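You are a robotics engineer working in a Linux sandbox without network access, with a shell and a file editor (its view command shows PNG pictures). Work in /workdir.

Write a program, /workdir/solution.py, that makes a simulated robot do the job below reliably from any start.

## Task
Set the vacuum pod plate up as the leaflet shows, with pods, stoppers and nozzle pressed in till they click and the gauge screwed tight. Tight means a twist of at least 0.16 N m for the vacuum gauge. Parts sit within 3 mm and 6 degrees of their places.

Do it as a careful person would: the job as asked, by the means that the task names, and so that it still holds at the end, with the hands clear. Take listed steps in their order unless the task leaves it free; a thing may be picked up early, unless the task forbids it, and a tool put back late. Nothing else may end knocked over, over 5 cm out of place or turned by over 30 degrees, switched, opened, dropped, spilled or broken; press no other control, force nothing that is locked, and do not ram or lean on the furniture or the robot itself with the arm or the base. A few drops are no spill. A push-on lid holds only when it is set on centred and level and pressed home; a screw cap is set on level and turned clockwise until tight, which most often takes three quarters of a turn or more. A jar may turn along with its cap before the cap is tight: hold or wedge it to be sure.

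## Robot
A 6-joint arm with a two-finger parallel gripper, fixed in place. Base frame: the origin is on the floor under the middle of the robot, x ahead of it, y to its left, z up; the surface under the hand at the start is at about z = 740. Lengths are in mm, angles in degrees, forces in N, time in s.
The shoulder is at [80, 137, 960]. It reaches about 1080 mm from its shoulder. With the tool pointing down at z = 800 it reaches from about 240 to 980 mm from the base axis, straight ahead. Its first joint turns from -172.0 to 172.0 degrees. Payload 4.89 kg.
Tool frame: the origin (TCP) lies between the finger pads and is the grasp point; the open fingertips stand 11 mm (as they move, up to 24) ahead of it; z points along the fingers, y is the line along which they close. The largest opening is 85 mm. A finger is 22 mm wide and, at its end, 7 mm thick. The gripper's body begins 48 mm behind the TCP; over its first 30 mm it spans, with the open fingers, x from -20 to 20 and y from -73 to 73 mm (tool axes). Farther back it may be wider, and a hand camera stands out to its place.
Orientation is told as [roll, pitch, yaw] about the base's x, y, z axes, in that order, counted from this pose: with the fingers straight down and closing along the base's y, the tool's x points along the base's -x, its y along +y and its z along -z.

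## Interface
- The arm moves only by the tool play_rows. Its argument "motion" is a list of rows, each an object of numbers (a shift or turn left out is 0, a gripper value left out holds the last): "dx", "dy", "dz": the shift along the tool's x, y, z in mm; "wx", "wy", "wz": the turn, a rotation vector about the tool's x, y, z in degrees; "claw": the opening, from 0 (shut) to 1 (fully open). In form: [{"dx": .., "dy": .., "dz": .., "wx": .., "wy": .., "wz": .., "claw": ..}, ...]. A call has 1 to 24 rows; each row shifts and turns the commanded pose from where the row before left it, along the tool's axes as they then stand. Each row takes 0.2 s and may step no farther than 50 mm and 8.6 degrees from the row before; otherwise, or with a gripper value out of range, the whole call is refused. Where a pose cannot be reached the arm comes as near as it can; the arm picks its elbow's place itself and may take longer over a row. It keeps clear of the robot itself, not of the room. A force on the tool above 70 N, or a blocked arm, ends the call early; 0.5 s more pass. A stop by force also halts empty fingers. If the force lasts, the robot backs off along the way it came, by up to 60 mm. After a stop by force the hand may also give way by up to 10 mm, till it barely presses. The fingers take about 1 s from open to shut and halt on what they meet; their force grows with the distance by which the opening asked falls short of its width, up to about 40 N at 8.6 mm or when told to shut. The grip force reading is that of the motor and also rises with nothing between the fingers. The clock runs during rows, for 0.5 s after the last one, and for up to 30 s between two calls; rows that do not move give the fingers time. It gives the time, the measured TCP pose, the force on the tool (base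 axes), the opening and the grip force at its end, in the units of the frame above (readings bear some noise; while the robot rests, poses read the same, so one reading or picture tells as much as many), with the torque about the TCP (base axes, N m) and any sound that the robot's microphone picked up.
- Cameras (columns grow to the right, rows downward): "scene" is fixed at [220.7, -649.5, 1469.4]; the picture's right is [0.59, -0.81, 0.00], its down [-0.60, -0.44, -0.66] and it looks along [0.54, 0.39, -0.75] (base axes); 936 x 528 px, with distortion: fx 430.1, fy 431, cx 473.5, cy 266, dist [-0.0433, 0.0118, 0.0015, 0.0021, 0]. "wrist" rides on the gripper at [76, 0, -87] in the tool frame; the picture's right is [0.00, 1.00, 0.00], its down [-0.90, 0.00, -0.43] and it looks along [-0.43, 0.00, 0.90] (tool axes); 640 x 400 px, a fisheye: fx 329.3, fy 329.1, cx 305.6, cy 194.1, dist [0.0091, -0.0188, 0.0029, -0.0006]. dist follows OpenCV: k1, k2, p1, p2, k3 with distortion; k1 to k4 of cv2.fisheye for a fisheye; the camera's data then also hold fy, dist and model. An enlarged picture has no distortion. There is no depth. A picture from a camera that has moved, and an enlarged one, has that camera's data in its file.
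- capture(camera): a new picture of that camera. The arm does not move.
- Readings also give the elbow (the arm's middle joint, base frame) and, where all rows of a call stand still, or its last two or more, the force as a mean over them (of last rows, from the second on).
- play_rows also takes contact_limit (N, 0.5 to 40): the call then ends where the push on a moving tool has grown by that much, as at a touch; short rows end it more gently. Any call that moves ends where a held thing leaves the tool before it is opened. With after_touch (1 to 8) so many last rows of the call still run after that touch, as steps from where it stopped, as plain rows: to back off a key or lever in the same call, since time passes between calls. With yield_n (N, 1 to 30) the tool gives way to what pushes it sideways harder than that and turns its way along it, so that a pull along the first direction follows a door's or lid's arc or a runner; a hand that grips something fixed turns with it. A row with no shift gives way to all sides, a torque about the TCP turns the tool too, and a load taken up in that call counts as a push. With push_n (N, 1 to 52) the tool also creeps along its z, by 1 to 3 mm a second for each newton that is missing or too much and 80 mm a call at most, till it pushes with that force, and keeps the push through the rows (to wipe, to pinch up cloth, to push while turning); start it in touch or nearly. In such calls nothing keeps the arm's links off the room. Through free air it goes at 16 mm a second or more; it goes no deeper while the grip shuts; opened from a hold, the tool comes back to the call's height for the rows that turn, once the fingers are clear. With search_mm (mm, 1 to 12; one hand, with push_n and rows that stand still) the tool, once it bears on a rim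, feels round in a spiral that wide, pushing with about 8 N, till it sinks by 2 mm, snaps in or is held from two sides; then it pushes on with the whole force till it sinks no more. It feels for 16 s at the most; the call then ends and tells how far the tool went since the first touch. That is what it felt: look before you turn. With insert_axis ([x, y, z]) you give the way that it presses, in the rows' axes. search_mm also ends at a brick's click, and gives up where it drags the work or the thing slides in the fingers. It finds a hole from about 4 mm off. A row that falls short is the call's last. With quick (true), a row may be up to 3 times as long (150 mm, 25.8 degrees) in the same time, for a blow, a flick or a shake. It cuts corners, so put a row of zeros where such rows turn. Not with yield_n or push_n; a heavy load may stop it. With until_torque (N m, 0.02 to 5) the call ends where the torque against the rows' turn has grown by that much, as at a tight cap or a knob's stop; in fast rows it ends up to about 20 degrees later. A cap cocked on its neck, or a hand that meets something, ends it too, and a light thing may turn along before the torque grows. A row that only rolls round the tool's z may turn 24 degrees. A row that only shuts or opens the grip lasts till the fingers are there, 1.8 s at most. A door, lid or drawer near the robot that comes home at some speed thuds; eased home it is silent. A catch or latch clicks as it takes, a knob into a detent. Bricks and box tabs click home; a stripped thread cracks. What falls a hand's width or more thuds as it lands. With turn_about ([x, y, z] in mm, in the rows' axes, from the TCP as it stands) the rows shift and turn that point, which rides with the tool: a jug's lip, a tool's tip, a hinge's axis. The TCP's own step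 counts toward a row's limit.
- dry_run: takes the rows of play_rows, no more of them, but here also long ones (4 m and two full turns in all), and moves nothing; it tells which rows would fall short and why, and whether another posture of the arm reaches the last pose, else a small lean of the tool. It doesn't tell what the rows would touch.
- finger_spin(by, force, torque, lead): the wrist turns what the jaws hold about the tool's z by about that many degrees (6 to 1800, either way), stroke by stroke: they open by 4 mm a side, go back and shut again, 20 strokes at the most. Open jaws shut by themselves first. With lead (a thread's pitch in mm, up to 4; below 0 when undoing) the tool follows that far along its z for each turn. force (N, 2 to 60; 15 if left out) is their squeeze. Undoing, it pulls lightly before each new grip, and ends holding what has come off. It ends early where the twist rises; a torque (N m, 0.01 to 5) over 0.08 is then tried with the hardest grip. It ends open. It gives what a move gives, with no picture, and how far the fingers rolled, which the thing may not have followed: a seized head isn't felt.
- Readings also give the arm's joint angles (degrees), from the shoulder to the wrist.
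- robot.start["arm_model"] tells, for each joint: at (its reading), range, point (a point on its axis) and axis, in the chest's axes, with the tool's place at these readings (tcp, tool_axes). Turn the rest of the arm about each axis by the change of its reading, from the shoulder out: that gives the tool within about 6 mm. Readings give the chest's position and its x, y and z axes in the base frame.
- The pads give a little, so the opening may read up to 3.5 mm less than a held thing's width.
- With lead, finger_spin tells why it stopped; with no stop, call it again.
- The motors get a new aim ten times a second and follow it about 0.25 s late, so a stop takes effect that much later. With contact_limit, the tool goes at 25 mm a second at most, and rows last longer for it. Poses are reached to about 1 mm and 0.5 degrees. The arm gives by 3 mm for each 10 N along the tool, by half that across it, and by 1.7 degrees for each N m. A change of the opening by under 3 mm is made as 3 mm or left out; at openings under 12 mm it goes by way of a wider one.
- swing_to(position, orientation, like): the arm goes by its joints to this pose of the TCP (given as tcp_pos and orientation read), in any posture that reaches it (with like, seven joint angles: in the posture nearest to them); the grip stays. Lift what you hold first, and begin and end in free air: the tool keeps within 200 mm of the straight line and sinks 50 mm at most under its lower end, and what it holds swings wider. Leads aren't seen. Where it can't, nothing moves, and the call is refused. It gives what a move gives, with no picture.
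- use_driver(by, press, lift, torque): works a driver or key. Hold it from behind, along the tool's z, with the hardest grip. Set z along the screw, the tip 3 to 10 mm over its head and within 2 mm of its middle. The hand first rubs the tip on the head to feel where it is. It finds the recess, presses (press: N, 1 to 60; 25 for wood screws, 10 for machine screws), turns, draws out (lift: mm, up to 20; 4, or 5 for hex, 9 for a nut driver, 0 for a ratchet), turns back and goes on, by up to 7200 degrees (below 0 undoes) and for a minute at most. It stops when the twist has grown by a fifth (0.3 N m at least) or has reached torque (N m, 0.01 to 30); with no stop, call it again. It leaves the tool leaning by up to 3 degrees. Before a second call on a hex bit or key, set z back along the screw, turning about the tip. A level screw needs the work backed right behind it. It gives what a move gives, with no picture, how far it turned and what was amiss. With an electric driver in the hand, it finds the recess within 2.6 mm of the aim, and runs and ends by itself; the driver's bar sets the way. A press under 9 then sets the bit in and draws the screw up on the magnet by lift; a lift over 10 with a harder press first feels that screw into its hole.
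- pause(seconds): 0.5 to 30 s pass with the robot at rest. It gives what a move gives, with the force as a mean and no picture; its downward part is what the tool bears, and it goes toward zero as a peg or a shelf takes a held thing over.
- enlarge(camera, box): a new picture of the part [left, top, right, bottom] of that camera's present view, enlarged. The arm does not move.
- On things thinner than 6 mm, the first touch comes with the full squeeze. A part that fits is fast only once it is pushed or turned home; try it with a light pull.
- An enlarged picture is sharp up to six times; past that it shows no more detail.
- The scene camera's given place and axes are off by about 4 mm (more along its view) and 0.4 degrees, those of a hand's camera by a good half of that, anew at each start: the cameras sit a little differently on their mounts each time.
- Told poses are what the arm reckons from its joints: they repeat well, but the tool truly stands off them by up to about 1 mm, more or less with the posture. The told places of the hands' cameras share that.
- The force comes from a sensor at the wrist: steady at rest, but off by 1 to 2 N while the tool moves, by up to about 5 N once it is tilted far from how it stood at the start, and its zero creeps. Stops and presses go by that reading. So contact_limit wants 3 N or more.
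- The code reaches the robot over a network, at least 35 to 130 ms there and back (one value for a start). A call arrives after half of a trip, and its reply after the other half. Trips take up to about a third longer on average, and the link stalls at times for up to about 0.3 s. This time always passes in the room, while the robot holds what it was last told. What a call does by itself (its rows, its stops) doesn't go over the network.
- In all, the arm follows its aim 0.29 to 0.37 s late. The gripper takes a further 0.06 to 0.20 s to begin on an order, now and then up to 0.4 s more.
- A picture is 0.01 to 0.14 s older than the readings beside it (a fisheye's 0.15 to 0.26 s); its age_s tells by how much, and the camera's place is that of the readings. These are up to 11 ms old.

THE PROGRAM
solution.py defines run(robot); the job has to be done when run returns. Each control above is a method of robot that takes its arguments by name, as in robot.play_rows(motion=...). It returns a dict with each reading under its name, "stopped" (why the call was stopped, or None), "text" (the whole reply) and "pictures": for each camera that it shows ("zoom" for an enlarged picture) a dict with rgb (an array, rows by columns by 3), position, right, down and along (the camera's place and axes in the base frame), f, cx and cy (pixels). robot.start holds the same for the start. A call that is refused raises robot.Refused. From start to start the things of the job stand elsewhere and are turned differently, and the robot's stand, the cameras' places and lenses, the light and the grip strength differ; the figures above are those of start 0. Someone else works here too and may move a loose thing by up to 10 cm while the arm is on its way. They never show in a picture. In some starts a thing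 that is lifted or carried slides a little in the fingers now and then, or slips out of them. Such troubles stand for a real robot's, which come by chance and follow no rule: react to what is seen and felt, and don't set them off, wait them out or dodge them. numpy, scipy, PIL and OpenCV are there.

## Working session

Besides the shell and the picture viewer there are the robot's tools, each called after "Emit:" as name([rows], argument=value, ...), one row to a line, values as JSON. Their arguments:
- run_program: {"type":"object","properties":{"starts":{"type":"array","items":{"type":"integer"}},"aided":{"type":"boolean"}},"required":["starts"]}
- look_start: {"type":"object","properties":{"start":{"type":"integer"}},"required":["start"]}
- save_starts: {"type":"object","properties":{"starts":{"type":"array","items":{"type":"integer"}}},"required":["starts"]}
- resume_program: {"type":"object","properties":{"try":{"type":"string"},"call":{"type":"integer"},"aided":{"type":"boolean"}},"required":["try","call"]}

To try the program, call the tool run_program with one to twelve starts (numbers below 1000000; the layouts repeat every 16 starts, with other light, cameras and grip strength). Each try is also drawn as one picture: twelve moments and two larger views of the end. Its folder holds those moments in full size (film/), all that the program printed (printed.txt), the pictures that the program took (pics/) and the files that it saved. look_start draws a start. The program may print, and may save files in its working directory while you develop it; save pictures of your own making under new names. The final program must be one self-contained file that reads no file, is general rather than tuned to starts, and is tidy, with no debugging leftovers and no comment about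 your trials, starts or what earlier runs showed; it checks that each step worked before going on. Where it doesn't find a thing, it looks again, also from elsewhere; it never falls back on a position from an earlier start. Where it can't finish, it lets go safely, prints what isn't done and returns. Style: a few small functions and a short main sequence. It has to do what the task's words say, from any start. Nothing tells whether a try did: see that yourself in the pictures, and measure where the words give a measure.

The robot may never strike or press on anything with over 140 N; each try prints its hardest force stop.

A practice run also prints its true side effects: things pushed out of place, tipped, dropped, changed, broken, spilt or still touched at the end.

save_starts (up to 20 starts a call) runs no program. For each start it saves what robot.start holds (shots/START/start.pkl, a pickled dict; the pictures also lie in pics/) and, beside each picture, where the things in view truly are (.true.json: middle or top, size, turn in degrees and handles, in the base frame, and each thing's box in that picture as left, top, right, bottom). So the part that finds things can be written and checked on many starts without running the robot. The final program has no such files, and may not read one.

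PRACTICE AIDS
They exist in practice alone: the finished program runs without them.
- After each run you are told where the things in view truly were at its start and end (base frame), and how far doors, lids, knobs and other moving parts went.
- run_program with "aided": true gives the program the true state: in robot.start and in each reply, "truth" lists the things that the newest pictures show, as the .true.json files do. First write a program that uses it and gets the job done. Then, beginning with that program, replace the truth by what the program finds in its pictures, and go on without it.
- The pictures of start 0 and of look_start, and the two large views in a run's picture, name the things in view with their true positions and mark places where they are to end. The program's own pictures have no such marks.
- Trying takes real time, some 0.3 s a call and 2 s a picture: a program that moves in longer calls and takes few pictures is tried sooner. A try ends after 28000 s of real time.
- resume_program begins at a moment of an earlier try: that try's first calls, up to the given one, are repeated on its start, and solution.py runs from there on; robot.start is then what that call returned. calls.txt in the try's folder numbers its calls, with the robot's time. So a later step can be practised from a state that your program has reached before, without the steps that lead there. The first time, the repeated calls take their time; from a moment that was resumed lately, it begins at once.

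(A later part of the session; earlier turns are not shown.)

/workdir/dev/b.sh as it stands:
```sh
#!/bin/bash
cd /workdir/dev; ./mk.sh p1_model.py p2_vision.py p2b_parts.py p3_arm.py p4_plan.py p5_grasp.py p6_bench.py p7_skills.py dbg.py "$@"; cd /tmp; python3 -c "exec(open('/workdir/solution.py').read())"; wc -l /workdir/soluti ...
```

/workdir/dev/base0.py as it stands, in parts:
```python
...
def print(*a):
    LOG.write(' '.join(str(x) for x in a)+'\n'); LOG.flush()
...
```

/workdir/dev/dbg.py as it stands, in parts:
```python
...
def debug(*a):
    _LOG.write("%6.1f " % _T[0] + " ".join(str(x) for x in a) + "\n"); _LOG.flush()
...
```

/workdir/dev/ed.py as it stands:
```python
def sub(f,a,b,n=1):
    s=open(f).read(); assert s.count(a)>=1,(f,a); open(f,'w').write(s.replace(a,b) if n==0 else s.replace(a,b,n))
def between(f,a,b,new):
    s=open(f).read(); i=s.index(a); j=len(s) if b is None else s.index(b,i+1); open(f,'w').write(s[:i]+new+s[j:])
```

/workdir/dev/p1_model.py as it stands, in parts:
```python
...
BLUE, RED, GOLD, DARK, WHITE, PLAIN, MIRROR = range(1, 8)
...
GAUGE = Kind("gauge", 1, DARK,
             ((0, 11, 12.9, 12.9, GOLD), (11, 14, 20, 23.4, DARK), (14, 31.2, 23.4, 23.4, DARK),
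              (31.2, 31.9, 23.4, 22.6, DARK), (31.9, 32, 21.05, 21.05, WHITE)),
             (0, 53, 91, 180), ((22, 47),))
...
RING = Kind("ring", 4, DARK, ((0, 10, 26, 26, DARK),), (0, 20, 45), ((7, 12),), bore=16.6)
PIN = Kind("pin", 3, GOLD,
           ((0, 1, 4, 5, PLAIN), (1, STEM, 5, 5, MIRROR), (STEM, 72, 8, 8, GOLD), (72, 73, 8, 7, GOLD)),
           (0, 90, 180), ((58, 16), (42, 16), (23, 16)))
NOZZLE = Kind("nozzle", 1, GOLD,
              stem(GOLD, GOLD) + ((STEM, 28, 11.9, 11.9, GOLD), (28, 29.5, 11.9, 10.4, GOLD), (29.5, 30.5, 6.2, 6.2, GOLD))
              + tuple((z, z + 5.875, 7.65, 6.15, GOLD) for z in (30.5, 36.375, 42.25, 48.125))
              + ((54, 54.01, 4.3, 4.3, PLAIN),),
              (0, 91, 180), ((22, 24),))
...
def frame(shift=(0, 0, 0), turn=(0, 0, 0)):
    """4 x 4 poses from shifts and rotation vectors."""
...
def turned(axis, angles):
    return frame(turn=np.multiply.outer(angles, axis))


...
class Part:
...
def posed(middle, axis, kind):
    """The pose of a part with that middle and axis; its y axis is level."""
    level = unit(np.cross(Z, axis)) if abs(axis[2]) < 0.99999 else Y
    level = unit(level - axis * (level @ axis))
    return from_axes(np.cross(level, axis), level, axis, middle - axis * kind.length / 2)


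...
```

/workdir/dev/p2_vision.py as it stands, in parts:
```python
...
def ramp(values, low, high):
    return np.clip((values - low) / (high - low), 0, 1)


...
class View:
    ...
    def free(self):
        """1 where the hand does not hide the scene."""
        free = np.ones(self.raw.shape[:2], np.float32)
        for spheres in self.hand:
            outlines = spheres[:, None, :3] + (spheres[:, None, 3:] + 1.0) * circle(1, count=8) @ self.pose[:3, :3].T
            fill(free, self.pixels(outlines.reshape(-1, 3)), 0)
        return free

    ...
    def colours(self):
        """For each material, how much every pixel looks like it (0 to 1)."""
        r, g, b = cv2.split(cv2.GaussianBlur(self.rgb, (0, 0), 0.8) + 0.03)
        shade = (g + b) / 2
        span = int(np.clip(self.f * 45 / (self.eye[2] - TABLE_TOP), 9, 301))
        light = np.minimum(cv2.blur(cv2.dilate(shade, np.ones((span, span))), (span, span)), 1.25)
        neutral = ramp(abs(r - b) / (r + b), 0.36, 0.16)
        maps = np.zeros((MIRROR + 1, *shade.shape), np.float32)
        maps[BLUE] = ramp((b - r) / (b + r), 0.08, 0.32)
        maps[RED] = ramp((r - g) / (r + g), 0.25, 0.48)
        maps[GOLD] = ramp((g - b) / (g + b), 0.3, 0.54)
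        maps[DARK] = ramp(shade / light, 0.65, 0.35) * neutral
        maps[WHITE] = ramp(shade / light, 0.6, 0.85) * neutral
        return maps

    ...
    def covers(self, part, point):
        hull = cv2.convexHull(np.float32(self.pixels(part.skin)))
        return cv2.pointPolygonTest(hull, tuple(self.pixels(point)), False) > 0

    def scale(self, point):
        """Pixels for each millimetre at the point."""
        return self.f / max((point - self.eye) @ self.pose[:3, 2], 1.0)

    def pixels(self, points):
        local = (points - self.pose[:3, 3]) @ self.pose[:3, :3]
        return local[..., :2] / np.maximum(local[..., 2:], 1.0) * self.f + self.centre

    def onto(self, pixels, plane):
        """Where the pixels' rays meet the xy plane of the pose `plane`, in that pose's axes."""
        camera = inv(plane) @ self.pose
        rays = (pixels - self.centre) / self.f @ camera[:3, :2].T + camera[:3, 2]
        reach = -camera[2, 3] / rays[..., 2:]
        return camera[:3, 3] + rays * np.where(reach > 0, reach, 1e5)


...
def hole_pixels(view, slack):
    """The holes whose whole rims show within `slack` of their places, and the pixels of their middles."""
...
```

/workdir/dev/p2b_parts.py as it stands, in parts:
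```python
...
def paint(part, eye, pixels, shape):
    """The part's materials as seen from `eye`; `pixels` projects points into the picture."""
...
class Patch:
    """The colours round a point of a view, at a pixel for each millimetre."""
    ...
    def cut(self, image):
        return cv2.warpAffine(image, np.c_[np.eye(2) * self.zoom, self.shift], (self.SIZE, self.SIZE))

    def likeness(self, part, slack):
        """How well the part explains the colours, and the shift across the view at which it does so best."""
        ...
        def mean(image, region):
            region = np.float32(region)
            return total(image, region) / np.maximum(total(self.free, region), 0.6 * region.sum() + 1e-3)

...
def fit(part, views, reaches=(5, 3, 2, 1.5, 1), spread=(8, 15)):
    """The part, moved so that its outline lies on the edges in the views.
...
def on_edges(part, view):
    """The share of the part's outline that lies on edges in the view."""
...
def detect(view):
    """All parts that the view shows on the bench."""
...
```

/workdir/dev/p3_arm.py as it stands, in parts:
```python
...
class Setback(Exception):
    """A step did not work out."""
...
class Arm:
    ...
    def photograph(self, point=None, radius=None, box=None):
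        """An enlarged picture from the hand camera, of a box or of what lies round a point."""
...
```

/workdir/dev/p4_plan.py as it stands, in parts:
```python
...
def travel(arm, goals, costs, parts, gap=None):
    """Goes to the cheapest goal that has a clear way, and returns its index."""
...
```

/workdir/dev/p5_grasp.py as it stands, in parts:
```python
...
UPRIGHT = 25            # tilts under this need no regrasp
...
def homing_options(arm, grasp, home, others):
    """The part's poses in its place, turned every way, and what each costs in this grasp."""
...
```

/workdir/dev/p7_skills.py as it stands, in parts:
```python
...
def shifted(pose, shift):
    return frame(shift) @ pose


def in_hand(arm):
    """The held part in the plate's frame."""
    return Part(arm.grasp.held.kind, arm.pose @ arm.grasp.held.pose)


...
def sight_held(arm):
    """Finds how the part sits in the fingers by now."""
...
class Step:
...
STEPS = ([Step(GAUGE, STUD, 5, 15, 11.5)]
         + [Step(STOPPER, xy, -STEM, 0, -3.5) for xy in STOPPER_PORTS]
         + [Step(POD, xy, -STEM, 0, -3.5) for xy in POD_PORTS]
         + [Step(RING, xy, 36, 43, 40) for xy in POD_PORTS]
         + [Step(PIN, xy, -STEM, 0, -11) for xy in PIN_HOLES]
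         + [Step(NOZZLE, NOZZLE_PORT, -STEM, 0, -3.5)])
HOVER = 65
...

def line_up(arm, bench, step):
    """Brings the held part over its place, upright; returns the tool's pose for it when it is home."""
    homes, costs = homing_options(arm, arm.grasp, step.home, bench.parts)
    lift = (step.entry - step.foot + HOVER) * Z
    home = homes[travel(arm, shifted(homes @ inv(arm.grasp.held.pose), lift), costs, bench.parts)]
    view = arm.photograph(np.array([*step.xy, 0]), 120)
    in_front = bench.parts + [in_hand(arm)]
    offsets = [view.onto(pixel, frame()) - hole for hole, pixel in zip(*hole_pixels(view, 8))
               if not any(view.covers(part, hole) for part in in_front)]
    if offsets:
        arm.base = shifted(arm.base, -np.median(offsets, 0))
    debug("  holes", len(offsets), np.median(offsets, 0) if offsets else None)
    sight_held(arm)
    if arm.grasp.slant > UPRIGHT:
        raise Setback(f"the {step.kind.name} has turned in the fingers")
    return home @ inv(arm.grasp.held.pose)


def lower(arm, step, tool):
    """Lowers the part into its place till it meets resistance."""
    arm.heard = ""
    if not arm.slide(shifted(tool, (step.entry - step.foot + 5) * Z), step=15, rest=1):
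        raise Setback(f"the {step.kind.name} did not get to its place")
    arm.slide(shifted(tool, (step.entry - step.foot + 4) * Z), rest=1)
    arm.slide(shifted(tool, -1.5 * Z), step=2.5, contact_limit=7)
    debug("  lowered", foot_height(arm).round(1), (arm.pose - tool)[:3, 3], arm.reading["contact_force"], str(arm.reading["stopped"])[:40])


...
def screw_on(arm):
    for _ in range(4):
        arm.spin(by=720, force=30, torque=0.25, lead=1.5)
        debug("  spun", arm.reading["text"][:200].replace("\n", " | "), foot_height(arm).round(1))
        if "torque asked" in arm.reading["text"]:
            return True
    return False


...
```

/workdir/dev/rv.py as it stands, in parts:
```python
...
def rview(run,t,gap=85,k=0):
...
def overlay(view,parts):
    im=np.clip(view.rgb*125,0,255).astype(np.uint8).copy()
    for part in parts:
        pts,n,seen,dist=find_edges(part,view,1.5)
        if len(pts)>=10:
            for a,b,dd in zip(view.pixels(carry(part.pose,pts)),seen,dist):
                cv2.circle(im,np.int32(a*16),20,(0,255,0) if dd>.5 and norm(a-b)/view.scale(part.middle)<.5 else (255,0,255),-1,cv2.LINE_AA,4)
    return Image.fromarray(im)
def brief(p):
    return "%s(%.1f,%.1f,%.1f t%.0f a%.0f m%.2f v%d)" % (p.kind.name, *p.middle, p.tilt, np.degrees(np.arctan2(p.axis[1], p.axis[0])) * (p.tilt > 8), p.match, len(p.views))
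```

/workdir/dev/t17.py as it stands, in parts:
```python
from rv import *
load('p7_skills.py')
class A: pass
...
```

```bash
cd /workdir/dev; python3 - <<'E'
from ed import *
f='p7_skills.py'
sub(f,'Step(RING, xy, 36, 43, 40)','Step(RING, xy, 36, 43, 41)')
between(f,'def line_up(','def lower(','''def follow_plate(arm, bench, place):
    """Corrects the plate's frame by the holes in view, most of all by those near the place."""
    view, in_front = arm.photograph(place, 120), bench.parts + [in_hand(arm)]
    offsets, weights = [np.zeros(3)], [0.1]
    for hole, pixel in zip(*hole_pixels(view, 8)):
        if not any(view.covers(part, hole) for part in in_front):
            offsets.append(view.onto(pixel, frame()) - hole)
            weights.append(np.exp(-(norm(hole - place) / 80) ** 2))
    arm.base = shifted(arm.base, -np.average(offsets, 0, weights))
    debug("  holes", np.average(offsets, 0, weights), *[f"{o[:2].round(1)}w{w:.2f}" for o, w in zip(offsets[1:], weights[1:])])


def line_up(arm, bench, step):
    """Brings the held part over its place, upright; returns the tool's pose for it when it is home."""
    homes, costs = homing_options(arm, arm.grasp, step.home, bench.parts)
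    lift = (step.entry - step.foot + HOVER) * Z
    home = homes[travel(arm, shifted(homes @ inv(arm.grasp.held.pose), lift), costs, bench.parts)]
    follow_plate(arm, bench, np.array([*step.xy, 0]))
    sight_held(arm)
    if arm.grasp.slant > UPRIGHT:
        raise Setback(f"the {step.kind.name} has turned in the fingers")
    return home @ inv(arm.grasp.held.pose)


''')
E
cd ../runs; grep -B6 -A16 "SETBACK" 015_start24/log.txt | cut -c1-190;  grep -B8 -A10 "SETBACK" 015_start25/log.txt | cut -c1-190; grep -h "leaning\|RIVAL\|final\|missing" 015*/log.txt | cut -c1-150
```

```text
 846.7   set down [-159.51 -230.2    -9.4 ] 0 dz -0.9 stopped in row 6: the force on the tool  [1.6, -0.2, 1.0]
 851.7 observed pod(-161,-230,-10 t0 a0 m0.94 v2)
 857.9 observed pod(-160,-230,-9 t1 a-0 m0.87 v2)
 862.1 pick pod(-160,-230,-9 t1 a0 m0.87 v2) slant 0 52 cost 2.6 tool [-0.02 -0.   -1.  ] y [-0.45  0.89  0.01]
 863.2   check 0.9 [ 0.47  0.09 -0.38] 0.7 1.0
 870.2   grip -0.6 52.1 34.4 [0.6, 0.7, 0.4]
 872.8 SETBACK the arm stopped on its way (stopped in row 1: the held thing left the tool; the commanded pose is now the measured one)
 872.8 STEP pod (-15, -60) 1
 885.4 observed pod(-160,-235,-9 t2 a0 m0.92 v1) pin(-240,-56,13 t0 a-0 m0.82 v2) pin(-360,-55,13 t0 a0 m0.75 v2) pin(-300,-55,12 t1 a-0 m0.80 v2)
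 904.2 observed pod(-160,-234,-9 t1 a-0 m0.92 v2)
 904.2   call 262
 910.1 observed
 919.7 observed pod(-159,-234,-9 t0 a-0 m0.92 v2)
 924.4 observed pod(-159,-234,-9 t1 a-0 m0.91 v2)
 933.6 pick pod(-159,-234,-9 t0 a0 m0.91 v2) slant 0 52 cost 4.4 tool [-0.01 -0.   -1.  ] y [-0.8  0.6  0. ]
 934.7   check 0.94 [ 0.5   0.31 -0.25] 0.2 1.0
 941.9   grip -0.3 51.4 33.9 [0.9, 0.0, 0.9]
 946.2   holes 2 [-0.   -0.28  0.  ]
 946.2   in hand 0.9 1 edge 0.95 0.95 [-0.08 -0.08  0.52] [0.55 0.26 0.  ] gap 51.4
 953.2   lowered -12.7 [0.17 0.48 1.29] [2.2, -0.6, 0.5] stopped in row 8: the force on the tool 
 955.4   push 1.3 [-0.5, 1.5, 20.2] snap
 965.3   checked pod 0.91 [-0.39  0.4   0.02] 0.4
 965.3 STEP ring (-95, 25) 0
 762.6   push 1.1 [-5.7, -0.1, 20.1] snap
 772.7   checked pod 0.92 [-0.17  0.26 -0.38] 0.2
 772.7 STEP pod (-15, -60) 0
 772.7   call 226
 777.2 observed pod(-494,125,-11 t179 a-7 m0.91 v2)
 784.6 observed pod(-494,125,-10 t180 a-84 m0.92 v2)
 795.5 pick pod(-494,125,-10 t180 a-13 m0.91 v2) slant 140 44 cost 10.7 tool [ 0.11  0.63 -0.77] y [-0.98  0.17 -0.  ]
 796.8   check 0.22 [0.98 0.59 0.81] 1.0 1.0
 796.8 SETBACK the pod has moved
 796.8 STEP pod (-15, -60) 1
 796.8   call 233
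 801.3 observed ring(-41,-157,-25 t20 a-94 m0.72 v2)
 810.7 observed pod(-507,59,-9 t180 a50 m0.96 v1)
 816.7 observed pod(-507,59,-9 t180 a52 m0.92 v2)
 834.0 pick pod(-507,59,-9 t180 a52 m0.92 v2) slant 130 44 cost 10.1 tool [-0.65 -0.4  -0.65] y [-0.53  0.85  0.  ]
 835.2   check 0.91 [ 0.22  0.13 -0.38] 0.1 1.0
 841.9   grip -0.5 44.0 36.3 [1.3, 1.0, -0.1]
 843.6   in hand 0.76 1 edge 0.98 0.98 [-0.53  0.04 -0.01] [ 0.12 -0.19  0.14] gap 44.0
 849.6   in hand 0.82 1 edge 0.98 0.98 [-0.2  -0.01  0.31] [ 0.01 -0.03  0.02] gap 44.0
  84.9 missing []
  93.5 missing []
 104.0 missing []
1308.8 leaning? ring(403,-66,-26 t19 a-0 m0.72 v2)
1534.1 RIVAL nozzle(203,-228,-11 t9 a-171 m0.49 v2) nozzle(199,-228,-11 t0 a0 m0.68 v2)
1579.7 final [0.84, 0.84, 0.83, 0.83, 0.9, 0.9, 0.86]
  90.1 missing []
 100.3 leaning? ring(398,-161,-31 t30 a-73 m0.55 v2)
 141.5 missing []
1334.0 RIVAL nozzle(124,-230,-10 t8 a-176 m0.51 v2) nozzle(120,-230,-11 t0 a0 m0.65 v2)
1382.3 final [0.83, 0.83, 0.81, 0.79, 0.9, 0.91, 0.85]
  95.4 missing []
 153.8 missing []
1402.9 RIVAL nozzle(164,-231,-10 t6 a0 m0.59 v2) nozzle(161,-231,-11 t0 a0 m0.72 v2)
1448.8 final [0.84, 0.83, 0.82, 0.82, 0.89, 0.89, 0.83]
 145.4 leaning? pod(-262,20,6 t4 a0 m0.58 v2)
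 180.9 missing []
1480.8 RIVAL nozzle(123,-230,-11 t7 a-0 m0.54 v2) nozzle(119,-230,-11 t0 a-0 m0.69 v2)
1526.2 final [0.83, 0.85, 0.81, 0.8, 0.91, 0.91, 0.87]
 174.3 missing []
1428.5 final [0.86, 0.83, 0.81, 0.74, 0.91, 0.89, 0.91]
 139.3 missing []
1377.9 RIVAL nozzle(163,-230,-11 t7 a-0 m0.56 v2) nozzle(160,-230,-11 t0 a-0 m0.69 v2)
1424.6 final [0.81, 0.82, 0.79, 0.8, 0.88, 0.9, 0.79]
 109.1 missing []
 100.8 leaning? gauge(396,-58,-14 t2 a0 m0.72 v2)
 148.2 missing []
1190.2 RIVAL nozzle(117,-227,-11 t9 a-43 m0.54 v2) nozzle(120,-229,-11 t0 a-0 m0.70 v2)
1246.6 final [0.84, 0.83, 0.81, 0.8, 0.87, 0.89, 0.82]
```

```bash
cd /workdir/dev; grep -B5 "RIVAL nozzle" ../runs/015_start18/log.txt ../runs/015_start22/log.txt | cut -c1-150; cat > t18.py <<'E'
from rv import *
ims=[]
for run,t,xy in (('015_start18',1334.0,(120,-230)),('015_start22',1480.8,(119,-230)),('015_start7',1190.2,(120,-229))):
    V=[rview(run,t,85,k) for k in (-1,0)]
    p=fit(Part(NOZZLE,frame((*xy,-37.5))),V); print(brief(p),[(round(on_edges(p,v),2),round(Patch(v,p.middle,NOZZLE).likeness(p,1)[0],2)) for v in V])
    for v in V:
        x,y=v.pixels(p.middle); r=v.scale(p.middle)*36
        im=np.clip(v.rgb*125,0,255).astype(np.uint8); a=Image.fromarray(im).crop((x-r,y-r,x+r,y+r)).resize((300,300),Image.BICUBIC)
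        b=overlay(v,[p]).crop((x-r,y-r,x+r,y+r)).resize((300,300),Image.BICUBIC); ims+=[a,b]
W=Image.new('RGB',(1200,900))
for i,im in enumerate(ims): W.paste(im,(i%4*300,i//4*300))
W.save('/tmp/m.png')
E
python3 t18.py
```

```text
../runs/015_start18/log.txt-1310.0   in hand 0.84 1 edge 0.97 0.97 [ 0.57 -0.18 -0.34] [-0.28  0.25  0.23] gap 23.6
../runs/015_start18/log.txt-1318.1   in hand 0.84 1 edge 0.96 0.96 [ 0.13  0.04 -0.  ] [-0.01 -0.54  0.02] gap 23.6
../runs/015_start18/log.txt-1321.9   set down [ 120.33 -230.23  -10.65] 0 dz -0.6 stopped in row 6: the force on the tool  [1.3, -0.4, 2.4]
../runs/015_start18/log.txt-1328.1 observed nozzle(116,-230,-11 t9 a-2 m0.65 v2)
../runs/015_start18/log.txt-1334.0 observed nozzle(124,-230,-12 t7 a-0 m0.65 v1)
../runs/015_start18/log.txt:1334.0 RIVAL nozzle(124,-230,-10 t8 a-176 m0.51 v2) nozzle(120,-230,-11 t0 a0 m0.65 v2)
--
../runs/015_start22/log.txt-1461.2   in hand 0.87 1 edge 0.98 0.98 [ 0.74 -0.04 -1.04] [ 0.27 -0.47 -0.23] gap 23.6
../runs/015_start22/log.txt-1466.6   in hand 0.87 1 edge 0.98 0.98 [0.05 0.01 0.04] [-0.03 -0.12  0.02] gap 23.6
../runs/015_start22/log.txt-1470.6   set down [ 119.06 -229.91  -10.9 ] 0 dz -0.9 stopped in row 7: the force on the tool  [-0.1, 1.0, 1.5]
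../runs/015_start22/log.txt-1476.5 observed nozzle(115,-227,-13 t9 a-31 m0.69 v2)
../runs/015_start22/log.txt-1480.8 observed nozzle(123,-229,-12 t7 a-0 m0.71 v1)
../runs/015_start22/log.txt:1480.8 RIVAL nozzle(123,-230,-11 t7 a-0 m0.54 v2) nozzle(119,-230,-11 t0 a-0 m0.69 v2)
nozzle(120.5,-230.4,-11.0 t0 a0 m0.65 v2) [(np.float64(0.94), np.float64(0.46)), (np.float64(0.95), np.float64(0.45))]
nozzle(119.4,-229.7,-11.0 t0 a-0 m0.69 v2) [(np.float64(0.95), np.float64(0.51)), (np.float64(0.94), np.float64(0.53))]
nozzle(119.7,-229.4,-11.0 t0 a-0 m0.71 v2) [(np.float64(0.98), np.float64(0.51)), (np.float64(0.99), np.float64(0.55))]
```

View /tmp/m.png

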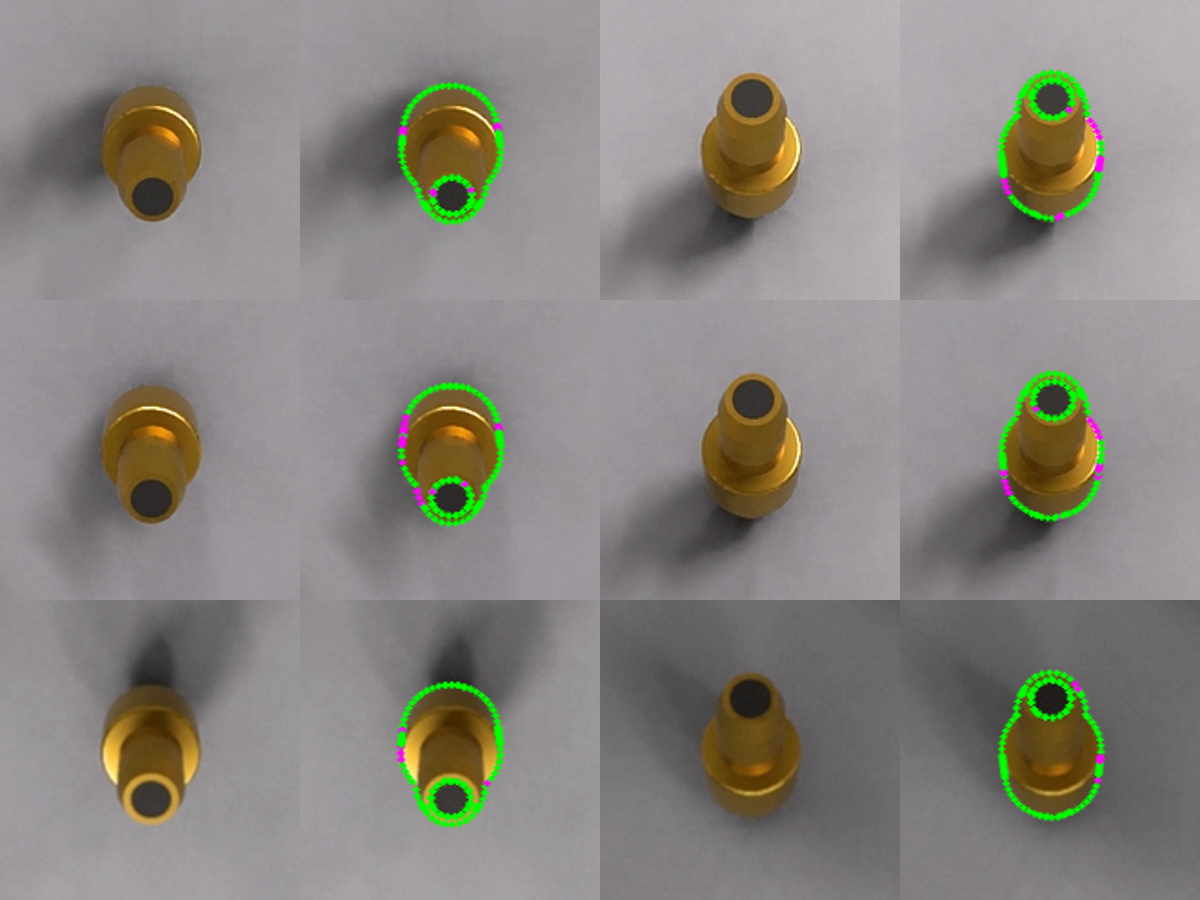

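```bash
cd /workdir/dev; cat > t19.py <<'E'
from rv import *
import re
def ratio(v):
    r,g,b=cv2.split(cv2.GaussianBlur(v.rgb,(0,0),0.8)+0.03); return (g-b)/(g+b)
for run in sorted(glob.glob('/workdir/runs/01[35]*')):
    L=open(run+'/log.txt').read().split('\n'); run=run.split('/')[-1]; out={}
    if not glob.glob('/workdir/runs/'+run+'/calls.txt'): continue
    for l in L:
        m=re.search(r'^ *(\S+) observed.*?(nozzle|pin)\((\S+),(\S+),(\S+) t(\d+) a(\S+) m(\S+) v2',l)
        if m and float(m[8])>0.62 and len(out.get(m[2],[]))<5:
            v=rview(run,float(m[1])); k=NOZZLE if m[2]=='nozzle' else PIN
            ax=(turned(Z,float(m[7]))@turned(Y,float(m[6])))[:3,2]
            p=fit(Part(k,posed(np.array([float(m[i]) for i in (3,4,5)]),ax,k)),[v])
            if p.match<0.55: continue
            lab=paint(p,v.eye,v.pixels,v.free.shape); own=cv2.erode(np.uint8(lab==GOLD),np.ones((3,3)))>0
            R=ratio(v); out.setdefault(m[2],[]).append(R[own])
            px=np.dstack(np.meshgrid(np.arange(640),np.arange(640))); gr=v.onto(px,frame(-28*Z))
            wood=(abs(gr[...,0])<395)&(abs(gr[...,1]+5)<145)&(R>0.12)&(v.free>0)&~(cv2.dilate(np.uint8(R>0.5),np.ones((25,25)))>0)&~(cv2.dilate(lab,np.ones((9,9)))>0)&(v.colours[RED]<.1)
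            out.setdefault('wood',[]).append(R[wood])
    print(run[4:],*['%s %s'%(k,np.percentile(np.concatenate(a),(10,50,90,99)).round(2)) for k,a in sorted(out.items()) if len(np.concatenate(a))])
E
python3 t19.py
```

```text
start10 nozzle [0.33 0.56 0.64 0.77] pin [0.45 0.63 0.72 0.75] wood [0.17 0.2  0.23 0.28]
start11 nozzle [0.33 0.55 0.69 0.83] pin [0.47 0.61 0.71 0.75] wood [0.18 0.2  0.23 0.28]
start12 nozzle [0.43 0.58 0.71 0.83] pin [0.45 0.62 0.71 0.75] wood [0.17 0.2  0.23 0.29]
start13 nozzle [0.32 0.52 0.6  0.73] pin [0.44 0.6  0.71 0.76] wood [0.18 0.2  0.22 0.27]
start4 nozzle [0.29 0.55 0.74 0.83] pin [0.41 0.52 0.67 0.73] wood [0.16 0.18 0.22 0.27]
start5 nozzle [0.4  0.58 0.7  0.8 ] pin [0.47 0.64 0.74 0.78] wood [0.17 0.19 0.22 0.26]
start6 nozzle [0.37 0.56 0.63 0.72] pin [0.47 0.63 0.72 0.75] wood [0.18 0.2  0.24 0.29]
start8 nozzle [0.45 0.56 0.68 0.78] pin [0.42 0.63 0.7  0.75] wood [0.17 0.19 0.22 0.25]
start14 nozzle [0.28 0.53 0.64 0.8 ] pin [0.37 0.56 0.65 0.7 ] wood [0.16 0.19 0.21 0.24]
start16 nozzle [0.46 0.58 0.7  0.79] pin [0.46 0.61 0.7  0.73] wood [0.18 0.2  0.23 0.28]
start17 nozzle [0.32 0.54 0.63 0.77] pin [0.44 0.58 0.7  0.75] wood [0.17 0.19 0.23 0.28]
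start18 nozzle [0.42 0.55 0.63 0.71] pin [0.47 0.6  0.7  0.72] wood [0.16 0.19 0.22 0.26]
start21 nozzle [0.43 0.6  0.74 0.83] pin [0.5  0.68 0.76 0.78] wood [0.18 0.2  0.23 0.28]
start22 nozzle [0.36 0.56 0.64 0.75] pin [0.46 0.62 0.71 0.73] wood [0.17 0.2  0.23 0.28]
start24 nozzle [0.47 0.59 0.72 0.81] pin [0.44 0.63 0.72 0.76] wood [0.17 0.19 0.22 0.27]
start25 nozzle [0.34 0.55 0.64 0.81] pin [0.43 0.6  0.69 0.73] wood [0.18 0.2  0.23 0.28]
start7 nozzle [0.32 0.54 0.68 0.81] pin [0.45 0.6  0.7  0.73] wood [0.17 0.19 0.22 0.25]
```

```bash
cd /workdir/dev; cat > t20.py <<'E'
from rv import *
import rv
V=[]
for run,t,xy in (('015_start18',1334.0,(120,-230)),('015_start22',1480.8,(119,-230)),('015_start7',1190.2,(120,-229))):
    W=[rview(run,t,85,k) for k in (-1,0)]
    p=fit(Part(NOZZLE,frame((*xy,-37.5))),W)
    for v in W:
        P=Patch(v,p.middle,NOZZLE); lab=paint(p,v.eye,lambda q:v.pixels(q)*P.zoom+P.shift,(200,200)); own=lab==GOLD
        sur=cv2.dilate(np.uint8(own),np.ones((7,7)))>own
        r,g,b=cv2.split(cv2.GaussianBlur(v.rgb,(0,0),0.8)+0.03); R=(g-b)/(g+b)
        print(run,own.sum(),*['%.2f/%.2f'%((c:=P.cut(ramp(R,a,bb)))[own].mean(),c[sur].mean()) for a,bb in ((.3,.54),(.3,.44),(.28,.4))], np.percentile(P.cut(R)[own],(10,25,50)).round(2), P.likeness(p,1)[0].round(2))
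E
python3 t20.py; ls; head -30 t7.py
```

```text
015_start18 568 0.46/0.00 0.57/0.00 0.62/0.01 [0.11 0.25 0.42] 0.46
015_start18 596 0.45/0.00 0.58/0.01 0.63/0.01 [0.11 0.27 0.41] 0.45
015_start22 568 0.51/0.01 0.60/0.02 0.64/0.02 [0.12 0.27 0.44] 0.51
015_start22 596 0.53/0.00 0.63/0.01 0.67/0.01 [0.12 0.3  0.45] 0.53
015_start7 578 0.51/0.01 0.62/0.02 0.66/0.03 [0.11 0.26 0.43] 0.51
015_start7 584 0.55/0.02 0.65/0.03 0.69/0.04 [0.12 0.3  0.46] 0.55
at.py
b.sh
ba.py
bak1
base0.py
cal0.npy
dbg.py
e1.py
e2.py
e3.py
e4.py
e5.py
e6.py
ed.py
lib.py
mk.sh
mont.py
off.py
p1_model.py
p2_vision.py
p2b_parts.py
p3_arm.py
p4_plan.py
p5_grasp.py
p6_bench.py
p7_skills.py
r.py
rect.py
rv.py
t1.py
t10.py
t11.py
t12.py
t13.py
t14.py
t15.py
t16.py
t17.py
t18.py
t19.py
t2.py
t20.py
t3.py
t4.py
t5.py
t6.py
t7.py
t8.py
t9.py
truth.py
x_ring.py
from lib import *
load('p1_model.py','p2_vision.py','p2b_parts.py','off.py')
import cProfile,pstats
def f():
    for s,i in [(0,4),(5,4),(0,0),(5,11),(9,17)]:
        t0=time.process_time(); F=detect(getview(s,i)); print([(p.kind.name,round(p.match,2)) for p in F],round(time.process_time()-t0,1))
cProfile.run('f()','/tmp/prof'); pstats.Stats('/tmp/prof').sort_stats('tottime').print_stats(12)
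```

```bash
cd /workdir/dev; cat > t21.py <<'E'
import sys,re
src=open('p2_vision.py').read().replace('ramp((g - b) / (g + b), 0.3, 0.54)','ramp((g - b) / (g + b), %s, %s)'%(sys.argv[1],sys.argv[2]))
open('/workdir/dev/p2_tmp%s.py'%sys.argv[2],'w').write(src)
exec(open('rv.py').read().replace('p2_vision.py','p2_tmp%s.py'%sys.argv[2]))
hit=ph=0; M={}; tot=0
for run in sorted(glob.glob('/workdir/runs/01[35]*')):
    if not glob.glob(run+'/calls.txt'): continue
    L=open(run+'/log.txt').read().split('\n'); run=run.split('/')[-1]
    n=[i for i,l in enumerate(L) if 'LOOSE' in l][0]
    T=[(m[0],np.array(m[1:4],float)) for m in re.findall(r'(\w+)\((\S+),(\S+),(\S+) t',L[n])]
    for l in L[:n]:
        if 'observed' in l:
            v=rview(run,float(l.split()[0])); tot+=1
            for p in detect(v):
                ok=any(k==p.kind.name and norm(c-p.middle)<15 for k,c in T)
                if p.kind.colour==GOLD:
                    if ok: M.setdefault(p.kind.name,[]).append(p.match)
                    else: ph+=1; print('  phantom',run,l.split()[0],brief(p))
print(sys.argv[1:],tot,'phantoms',ph,{k:(len(a),np.percentile(a,(5,50)).round(2)) for k,a in M.items()})
E
(python3 t21.py 0.3 0.54 > /tmp/a.txt & python3 t21.py 0.29 0.43 > /tmp/b.txt; wait); cat /tmp/a.txt /tmp/b.txt; rm p2_tmp*
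```

```text
Still running in the background as job /tmp/bash_jobs.1000/34b78f97de7b (pid 16062).
```

```bash
cat /tmp/a.txt /tmp/b.txt | cut -c1-170
```

```text
  phantom 013_start10 43.4 pin(-313.5,-94.8,-23.1 t89 a72 m0.89 v1)
  phantom 013_start11 30.8 pin(333.3,71.9,7.4 t8 a0 m0.69 v1)
  phantom 013_start13 86.0 pin(290.9,235.1,3.4 t9 a-147 m0.73 v1)
  phantom 013_start13 89.5 pin(313.3,229.0,6.1 t16 a-57 m0.71 v1)
  phantom 013_start4 48.1 nozzle(241.6,64.7,-16.7 t85 a179 m0.67 v1)
  phantom 013_start4 82.8 pin(254.5,60.0,9.1 t6 a-0 m0.67 v1)
  phantom 013_start6 111.5 pin(270.1,227.3,0.8 t2 a-0 m0.66 v1)
  phantom 013_start8 51.1 pin(-307.9,-78.1,-3.7 t83 a72 m0.90 v1)
  phantom 015_start14 65.3 pin(-307.5,-78.9,-4.1 t85 a73 m0.81 v1)
  phantom 015_start16 47.0 pin(-307.7,-77.7,-2.7 t82 a72 m0.89 v1)
  phantom 015_start18 19.6 pin(221.4,-13.9,8.1 t163 a-19 m0.72 v1)
  phantom 015_start18 47.3 pin(240.5,-15.9,-19.5 t83 a-179 m0.72 v1)
  phantom 015_start21 74.3 pin(-308.0,-78.8,-3.5 t83 a72 m0.90 v1)
  phantom 015_start22 88.2 pin(254.4,224.7,-1.8 t5 a0 m0.68 v1)
  phantom 015_start25 85.5 pin(265.3,220.7,0.2 t8 a-0 m0.71 v1)
  phantom 015_start25 102.2 pin(278.5,220.6,3.5 t3 a-0 m0.67 v1)
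  phantom 015_start7 67.5 pin(-207.2,-30.2,-23.7 t87 a-143 m0.84 v1)
  phantom 015_start7 85.6 pin(186.5,135.3,6.5 t5 a0 m0.63 v1)
['0.3', '0.54'] 248 phantoms 18 {'pin': (209, array([0.76, 0.86])), 'nozzle': (63, array([0.68, 0.8 ]))}
  phantom 013_start13 45.7 pin(-313.2,-93.5,-21.9 t87 a71 m0.90 v1)
  phantom 013_start4 48.1 nozzle(241.2,64.8,-16.5 t85 a179 m0.72 v1)
  phantom 013_start4 87.6 pin(274.0,67.7,-23.2 t113 a-170 m0.72 v1)
  phantom 013_start5 74.7 pin(-308.7,-79.4,-4.2 t84 a71 m0.91 v1)
  phantom 013_start6 96.5 pin(252.6,225.8,-1.7 t7 a0 m0.76 v1)
  phantom 013_start6 111.5 pin(270.6,227.5,1.0 t3 a-0 m0.69 v1)
  phantom 015_start16 47.0 pin(-307.8,-78.0,-3.2 t83 a72 m0.90 v1)
  phantom 015_start18 47.3 pin(238.7,-15.5,-18.6 t83 a-179 m0.75 v1)
  phantom 015_start22 88.2 pin(254.3,225.0,-2.4 t5 a0 m0.71 v1)
  phantom 015_start22 90.3 pin(272.0,224.8,-0.5 t3 a-0 m0.70 v1)
  phantom 015_start25 85.5 pin(261.5,221.1,0.9 t2 a-0 m0.73 v1)
  phantom 015_start25 85.5 pin(246.8,219.7,-3.8 t7 a-0 m0.64 v1)
  phantom 015_start25 102.2 pin(282.4,220.8,-1.5 t7 a-0 m0.70 v1)
  phantom 015_start7 67.5 pin(-285.7,-39.6,-4.6 t69 a-132 m0.88 v1)
  phantom 015_start7 85.6 pin(186.0,134.9,6.2 t6 a0 m0.64 v1)
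['0.29', '0.43'] 248 phantoms 15 {'pin': (214, array([0.83, 0.9 ])), 'nozzle': (64, array([0.74, 0.83]))}
```

```bash
cd /workdir/dev; python3 - <<'E'
from ed import *
sub('p2_vision.py','ramp((g - b) / (g + b), 0.3, 0.54)','ramp((g - b) / (g + b), 0.29, 0.43)')
E
cd ../runs; python3 - <<'E'
import glob,re,collections
S=collections.defaultdict(list)
for run in sorted(glob.glob('01[35]*')):
    L=open(run+'/log.txt').read().split('\n')
    for i,l in enumerate(L):
        if 'STEP' in l: k=l.split()[2]
        if ' grip ' in l: g=l.split()[4]
        if 'lowered' in l: n=0; f=0; foot=l.split()[2]
        if ' push ' in l:
            n+=1; f=max(f,float(re.search(r', (\S+)\]',l)[1]))
            if 'push' not in L[i+1]: S[k].append('%d:%.0f%s'%(n,f,'' if 'snap' in l else '!'))
        if 'felt' in l: S['felt'].append(k+l.split()[2])
        if 'spun' in l and 'torque asked' in l: S['gauge'].append(l.split()[-1])
for k,v in S.items(): print(k,*v)
E
grep -A1 STEP 015_start7/log.txt | grep -v "^--" | paste - - | awk '{print $3,$4,$5,$NF}' | xargs; grep spun 015_start7/log.txt | cut -c1-300
```

```text
stopper 1:22 2:28 1:21 1:22 1:22 1:23 2:21 1:19 2:24 1:21 2:23 2:25 2:24 2:26 1:24 1:21 1:25 2:26 2:26 1:22 1:26 1:20 1:23 2:24 1:22 2:25 1:24 2:27 1:26 1:24 2:25 1:21 2:27 1:21
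pod 1:23 1:17 1:18 1:18 1:19 1:20 1:21 1:22 1:18 1:19 1:23 1:18 1:17 1:19 1:20 1:19 1:19 1:21 1:21 2:23 1:22 1:17 1:22 1:17 2:23 1:18 1:19 1:20 1:19 1:20 1:20 1:22 1:20 1:22 1:23 1:20 1:19 1:20 1:21 1:20 2:23 1:23 1:20 1:21 1:22 1:22 1:23 1:20 1:19 1:20 1:20 1:19 1:24 1:20 1:22 1:18 1:20 1:21 1:21
nozzle 4:19 2:21 3:17 1:14 3:17 4:19 2:20 3:17 3:16 4:21 2:19 4:21 4:20 4:21
felt stopper-12.5 nozzle-9.2 pod-13.8 pin-14.2 stopper-12.9 nozzle-9.7 stopper-13.1 pod-12.2 pin-15.0 pin-0.3 pin-14.9 pin-0.4 nozzle-4.8 gauge9.4 stopper-12.4 pod-12.6 nozzle-8.1 pin-15.7 pin-14.7 pod-12.3
gauge (128, -62) 45 stopper (65, 25) 70 stopper (65, -60) 96 pod (-95, 25) 121 pod (-15, 25) 146 pod (-95, -60) 171 pod (-15, -60) 197 ring (-95, 25) 222 ring (-15, 25) 245 ring (-95, -60) 268 ring (-15, -60) 291 pin (-95, 90) 314 pin (-15, 90) 337 pin (-143, -18) 360 nozzle (128, 60) 383
 266.8   spun time_s: 266.8 | tcp_pos: [558.2, -88.1, 821.4] | orientation: [-0.2, -0.6, -179.2] | contact_force: [-0.2, 0.2, 0.3] | mean force: [-0.16, -0.08, 0.16] | wrist_torque: [-0.03, -0.01, 0.01] | finger_gap: 69.5 | grip 7.9
 307.6   spun time_s: 307.6 | tcp_pos: [557.9, -88.1, 821.0] | orientation: [0.1, -0.5, -116.6] | contact_force: [0.2, 0.1, -0.1] | mean force: [-0.05, 0.0, -0.16] | wrist_torque: [-0.03, 0.04, 0.01] | finger_gap: 69.5 | grip_fo 7.4
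```

```bash
cd /workdir/dev; python3 - <<'E'
from ed import *
sub('p7_skills.py','''arm.reading["text"][:200].replace("\\n", " | ")''','''arm.reading["stopped"], arm.reading["text"][-260:].replace("\\n", " | ")''')
E
cat > r.py <<'E'
RESUME=("015_start7", 70)
_co=carry_out
def make_fast(arm, step):
    if step.kind is GAUGE: return screw_on(arm)
    sight_held(arm)
    return False
def carry_out(arm,bench,step):
    if step is STEPS[1]:
        bench.loose.append(bench.fitted.pop(STEPS[0])); _co(arm,bench,STEPS[0])
    if step in (STEPS[1],STEPS[3],STEPS[-1]): _co(arm,bench,step)
E
./b.sh r.py
```

```text
1694 /workdir/solution.py
```

Emit:
resume_program(try="015_start7", call=70)

```text
start 7: the program ran to its end; ended at 961 s after 220 calls; force stops 0; side effects: none; picture: runs/017_start7/film.png
truly, at the start (base frame, mm): seal ring middle [487.0, -188.0, 754.0], turned 102.0 degrees; seal ring middle [481.0, -337.0, 754.0], turned 38.0 degrees; seal ring middle [652.0, -197.0, 754.0], turned 119.0 degrees; seal ring middle [646.0, -294.0, 754.0], turned -66.0 degrees; stop pin middle [565.0, 400.0, 788.0], turned -90.0 degrees; stop pin middle [565.0, 340.0, 788.0], turned -90.0 degrees; stop pin middle [565.0, 280.0, 788.0], turned -90.0 degrees; vacuum pod middle [640.0, 390.0, 781.0], turned -90.0 degrees; vacuum pod middle [725.0, 390.0, 781.0], turned -90.0 degrees; vacuum pod middle [456.0, 332.0, 768.0], turned -105.0 degrees; vacuum pod middle [725.0, 300.0, 781.0], turned -90.0 degrees; port stopper middle [521.0, -269.0, 764.0], turned 123.0 degrees; port stopper middle [763.0, -350.0, 764.0], turned -9.0 degrees; hose nozzle middle [751.0, -153.0, 761.0], turned -60.0 degrees; vacuum gauge middle [561.0, -356.0, 765.0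], turned -14.0 degrees; pod plate middle [620.0, 40.0, 770.0], turned -90.0 degrees
truly, at the end (base frame, mm): seal ring middle [487.0, -188.0, 754.0], turned 102.0 degrees; seal ring middle [481.0, -337.0, 754.0], turned 38.0 degrees; seal ring middle [652.0, -197.0, 754.0], turned 119.0 degrees; seal ring middle [646.0, -294.0, 754.0], turned -66.0 degrees; stop pin middle [565.0, 400.0, 788.0], turned -90.0 degrees; stop pin middle [565.0, 340.0, 788.0], turned -90.0 degrees; stop pin middle [565.0, 280.0, 788.0], turned -90.0 degrees; vacuum pod middle [640.0, 390.0, 781.0], turned -90.0 degrees; vacuum pod middle [725.0, 390.0, 781.0], turned -90.0 degrees; vacuum pod middle [456.0, 332.0, 768.0], turned -105.0 degrees; vacuum pod middle [645.0, 135.0, 793.0], turned -107.0 degrees; port stopper middle [645.0, -25.0, 779.0], turned 150.0 degrees; port stopper middle [763.0, -350.0, 764.0], turned -9.0 degrees; hose nozzle middle [680.0, -88.0, 791.0], turned 146.0 degrees; vacuum gauge middle [557.0, -88.0, 798.0], turned 56.0 degrees; pod plate middle [620.0, 40.0, 770.0], turned -90.0 degrees
not done: stopper at (65, -60)
not done: pod at (-15, 25)
not done: pod at (-95, -60)
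not done: pod at (-15, -60)
not done: ring at (-95, 25)
not done: ring at (-15, 25)
not done: ring at (-95, -60)
not done: ring at (-15, -60)
not done: pin at (-95, 90)
not done: pin at (-15, 90)
not done: pin at (-143, -18)
```

```bash
cd /workdir/runs; grep -v observed 017_start7/log.txt | cut -c1-330
```

```text
 377.0 LOOSE pod(-351,105,3 t0 a-0 m0.84 v0) pod(-261,105,4 t1 a0 m0.80 v0) pod(-292,-165,-10 t0 a0 m0.86 v0) pod(-350,19,4 t0 a0 m0.86 v0) pin(-359,-55,11 t2 a-0 m0.84 v0) ring(228,-132,-24 t4 a-0 m0.80 v0) stopper(390,143,-14 t0 a0 m0.68 v0) nozzle(193,131,-17 t90 a29 m0.71 v0) ring(237,33,-25 t3 a-0 m0.83 v0) pin(-300,-55,10 
 377.0 missing []
 377.0 STEP gauge (128, -62) 0
 377.0   call 71
 388.4 pick gauge(128,-62,20 t1 a-0 m0.86 v2) slant 0 47 cost 2.9 tool [ 0.01  0.01 -1.  ] y [0.33 0.94 0.01]
 389.3   check 0.86 [-0.17 -0.39 -0.04] 0.9 1.0
 395.2   grip 0.1 46.4 35.1 [0.7, -0.2, 1.1]
 466.2   holes [-0.07 -0.15  0.  ] [-0.1 -0.3]w0.10
 466.2   in hand 0.27 10 edge 0.0 0.21 [ 1.66 -0.72 -1.14] [ 0.97 -2.13  0.  ] gap 68.5
 466.2 SETBACK the gauge is not to be seen in the fingers
 466.2 STEP gauge (128, -62) 1
 468.3 recover pull_clear 68.5 0.0
 470.9 recover set_down 68.5 0.0
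 470.9   in hand 0.28 10 edge 0.0 0.22 [ 2.54 -0.88 -0.46] [ 0.16 -2.18  0.  ] gap 68.5
 472.9 recover put_anywhere 68.5 0.1
 484.6   call 95
 518.4 pick gauge(128,-62,24 t1 a-0 m0.84 v2) slant 0 47 cost 3.2 tool [ 0.01  0.01 -1.  ] y [-0.2   0.98  0.01]
 519.3   check 0.86 [-0.   -0.29  0.39] 0.7 1.0
 525.4   grip 0.1 46.8 34.2 [0.3, -0.1, -0.3]
 608.3   holes [-0.31 -0.39  0.  ] [-0.4 -0.5]w0.54 [-0.1 -0.3]w0.01
 608.3   in hand 0.17 10 edge 0.0 0.08 [ 0.49  1.62 -0.52] [ 1.78 -3.82  0.  ] gap 69.3
 608.3 SETBACK the gauge is not to be seen in the fingers
 608.3 STEP gauge (128, -62) 2
 610.5 recover pull_clear 69.3 0.1
 613.1 recover set_down 69.3 0.0
 613.1   in hand 0.22 10 edge 0.0 0.11 [-0.71  2.5  -0.71] [ 0.68 -8.4   0.  ] gap 69.3
 615.1 recover put_anywhere 69.3 0.0
 625.5   call 129
 644.8 pick gauge(128,-62,24 t0 a-0 m0.86 v2) slant 0 47 cost 2.9 tool [-0.01  0.   -1.  ] y [-0.82  0.57  0.01]
 645.7   check 0.86 [-0.2   0.13  0.56] 0.3 1.0
 651.6   grip -0.1 46.4 33.8 [0.1, 0.3, 0.6]
 664.0   holes [ 0.4  -0.05  0.  ] [ 0.5 -0. ]w0.16 [ 0.6 -0.1]w0.10
 664.0   in hand 0.83 1 edge 0.84 0.84 [ 0.06 -0.04  0.06] [0.27 0.19 0.  ] gap 46.4
 669.0   lowered 9.0 [-0.33 -0.44  3.95] [-0.1, 0.2, -2.4] stopped in row 6: the force on the tool 
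 715.4   spun None 0.01] | finger_gap: 69.5 | grip_force: 0.1 | joint angles: [-25.5, 18.5, 0.0, 121.7, 140.4, 89.7, 64.7] | elbow: [183.9, -52.0, 1363.0] | chest position: [-0.0, -0.1, 960.2] | chest axes: [[1.0, 0.0, 0.0], [0.0, 1.0, 0.0], [0.0, 0.0, 1.0]] | fingers rolled: 720.0 | strokes: 5 7.1
 756.3   spun the twist at the wrist rose to the torque asked for  18.5, 0.0, 121.9, 140.8, 89.5, 8.1] | elbow: [183.9, -52.0, 1363.0] | chest position: [-0.0, -0.1, 960.2] | chest axes: [[1.0, 0.0, 0.0], [0.0, 1.0, 0.0], [0.0, 0.0, 1.0]] | fingers rolled: 342.0 | strokes: 5 | stopped: the twist at the wrist rose to the torque a
 763.1   checked gauge 0.86 [-0.27 -0.29 -0.99] 0.1
 763.1 STEP stopper (65, 25) 0
 763.1   call 161
 772.5 pick stopper(309,-98,-14 t0 a-0 m0.88 v2) slant 0 20 cost 4.5 tool [ 0.  0. -1.] y [-0.89  0.46 -0.  ]
 773.4   check 0.93 [-0.05  0.11 -0.22] 0.2 1.0
 778.9   grip -0.4 19.5 35.7 [0.0, 0.1, 0.8]
 783.0   holes [-0.31 -0.14  0.  ] [-0.3 -0.1]w1.00 [-0.5 -0.4]w0.32 [-0.4  0. ]w0.37 [-0.5  0. ]w0.12 [-0.2 -0.3]w0.44 [-0.2  0. ]w0.19
 783.0   in hand 0.91 1 edge 0.97 0.97 [-0.23 -0.05 -0.14] [ 0.25 -0.17  0.  ] gap 19.5
 788.7   lowered -13.0 [ 0.24 -0.11  0.97] [-0.7, 0.8, 0.6] stopped in row 8: the force on the tool 
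 788.7   in hand 0.81 10 edge 0.81 0.81 [-0.42  0.14 -0.06] [-0.69 -4.77 -0.02] gap 19.5
 798.5   push 0.5 [-4.4, 0.9, 20.6] 
 800.4   push 1.6 [-5.8, 1.9, 25.0] snap
 807.1   checked stopper 0.83 [-0.02  0.2   0.09] 1.2
 807.1 STEP pod (-95, 25) 0
 807.1   call 191
 824.4 pick pod(-260,105,4 t0 a-0 m0.82 v2) slant 0 52 cost 3.1 tool [-0.    0.01 -1.  ] y [-0.39 -0.92 -0.  ]
 825.3   check 0.92 [-0.15 -0.03 -0.27] 0.3 1.0
 831.4   grip -0.4 51.7 36.0 [0.5, 0.0, 0.6]
 835.1   holes [-0.16  0.26  0.  ] [-0.2  0.3]w1.00 [-0.1  0.1]w0.37 [-0.3  0.2]w0.32 [-0.   0.3]w0.52 [0.  0.1]w0.19 [-0.2  0.4]w0.52
 835.1   in hand 0.96 1 edge 0.99 0.99 [-0.23  0.    0.3 ] [-0.18  0.46 -0.  ] gap 51.7
 840.6   lowered -12.5 [ 0.48 -0.13  1.55] [-0.4, 1.2, 0.0] stopped in row 8: the force on the tool 
 840.6   in hand 0.96 1 edge 0.98 0.98 [ 0.08 -0.   -0.05] [-0.1   0.14  0.  ] gap 51.7
 850.0   push 0.3 [-2.6, 0.6, 18.3] 
 851.9   push 0.9 [-5.5, 1.6, 22.3] snap
 858.6   checked pod 0.84 [ 0.05 -0.13  0.53] 0.1
 858.6 STEP nozzle (128, 60) 0
 858.6   call 221
 871.3 pick nozzle(196,127,-17 t91 a32 m0.80 v2) slant 90 24 cost 10.2 tool [-0.01 -0.   -1.  ] y [ 0.53 -0.85  0.  ]
 872.2   check 0.88 [ 0.06 -0.06 -0.44] 0.4 1.0
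 877.7   grip -0.2 23.5 36.1 [-0.1, 0.6, -0.2]
 879.3   in hand 0.89 1 edge 0.94 0.94 [ 0.33 -0.11  0.34] [ 0.   -0.47 -0.45] gap 23.5
 882.4   in hand 0.88 1 edge 0.93 0.93 [-0.15  0.    0.21] [-0.   -0.29  0.  ] gap 23.5
 885.8   set down [ 240.04 -264.96  -26.44] 91 dz -1.4 stopped in row 7: the force on the tool  [0.1, 0.1, 0.0]
 897.7 pick nozzle(240,-264,-27 t91 a0 m0.74 v2) slant 50 24 cost 15.6 tool [-0.65 -0.   -0.76] y [ 0. -1.  0.]
 898.6   check 0.84 [-0.31 -0.52  0.42] 0.3 1.0
 904.1   grip -0.3 23.5 35.5 [-0.8, 1.1, 0.6]
 905.7   in hand 0.86 1 edge 0.93 0.93 [0.49 0.29 1.17] [0.15 3.72 0.18] gap 23.5
 909.8   in hand 0.85 1 edge 0.95 0.95 [-0.16  0.03  0.54] [-0.08  0.22 -0.08] gap 23.5
 913.1   set down [ 320.76 -299.39  -10.68] 0 dz -0.7 stopped in row 6: the force on the tool  [-0.8, 0.5, -1.5]
 920.8 RIVAL nozzle(314,-294,-10 t9 a-54 m0.58 v2) nozzle(317,-297,-11 t0 a-0 m0.72 v2)
 923.6 pick nozzle(317,-297,-11 t0 a-0 m0.72 v2) slant 0 24 cost 4.7 tool [-0.  0. -1.] y [-0.77 -0.64  0.  ]
 924.5   check 0.78 [-0.32 -0.21 -0.47] 0.2 1.0
 929.8   grip -0.0 23.5 35.9 [-0.2, 0.7, -0.6]
 934.5   holes [ 0.05 -0.32  0.  ] [-0.  0.]w0.06 [ 0.1 -0.4]w1.00
 934.5   in hand 0.88 1 edge 0.94 0.94 [-0.25 -0.05 -0.06] [-0.16  0.11 -0.  ] gap 23.5
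 939.8   lowered -7.0 [-0.01 -0.49  7.  ] [0.5, -0.9, -4.4] stopped in row 7: the force on the tool 
 939.8   in hand 0.84 1 edge 0.88 0.88 [-0.08 -0.07 -0.19] [ 0.17 -0.53  0.  ] gap 23.5
 949.0   push 1.5 [-0.2, 0.6, 17.9] 
 950.9   push 5.5 [-2.3, 2.7, 15.1] snap
 957.6   checked nozzle 0.74 [0.4  0.64 0.49] 1.2
 960.0 final []
```

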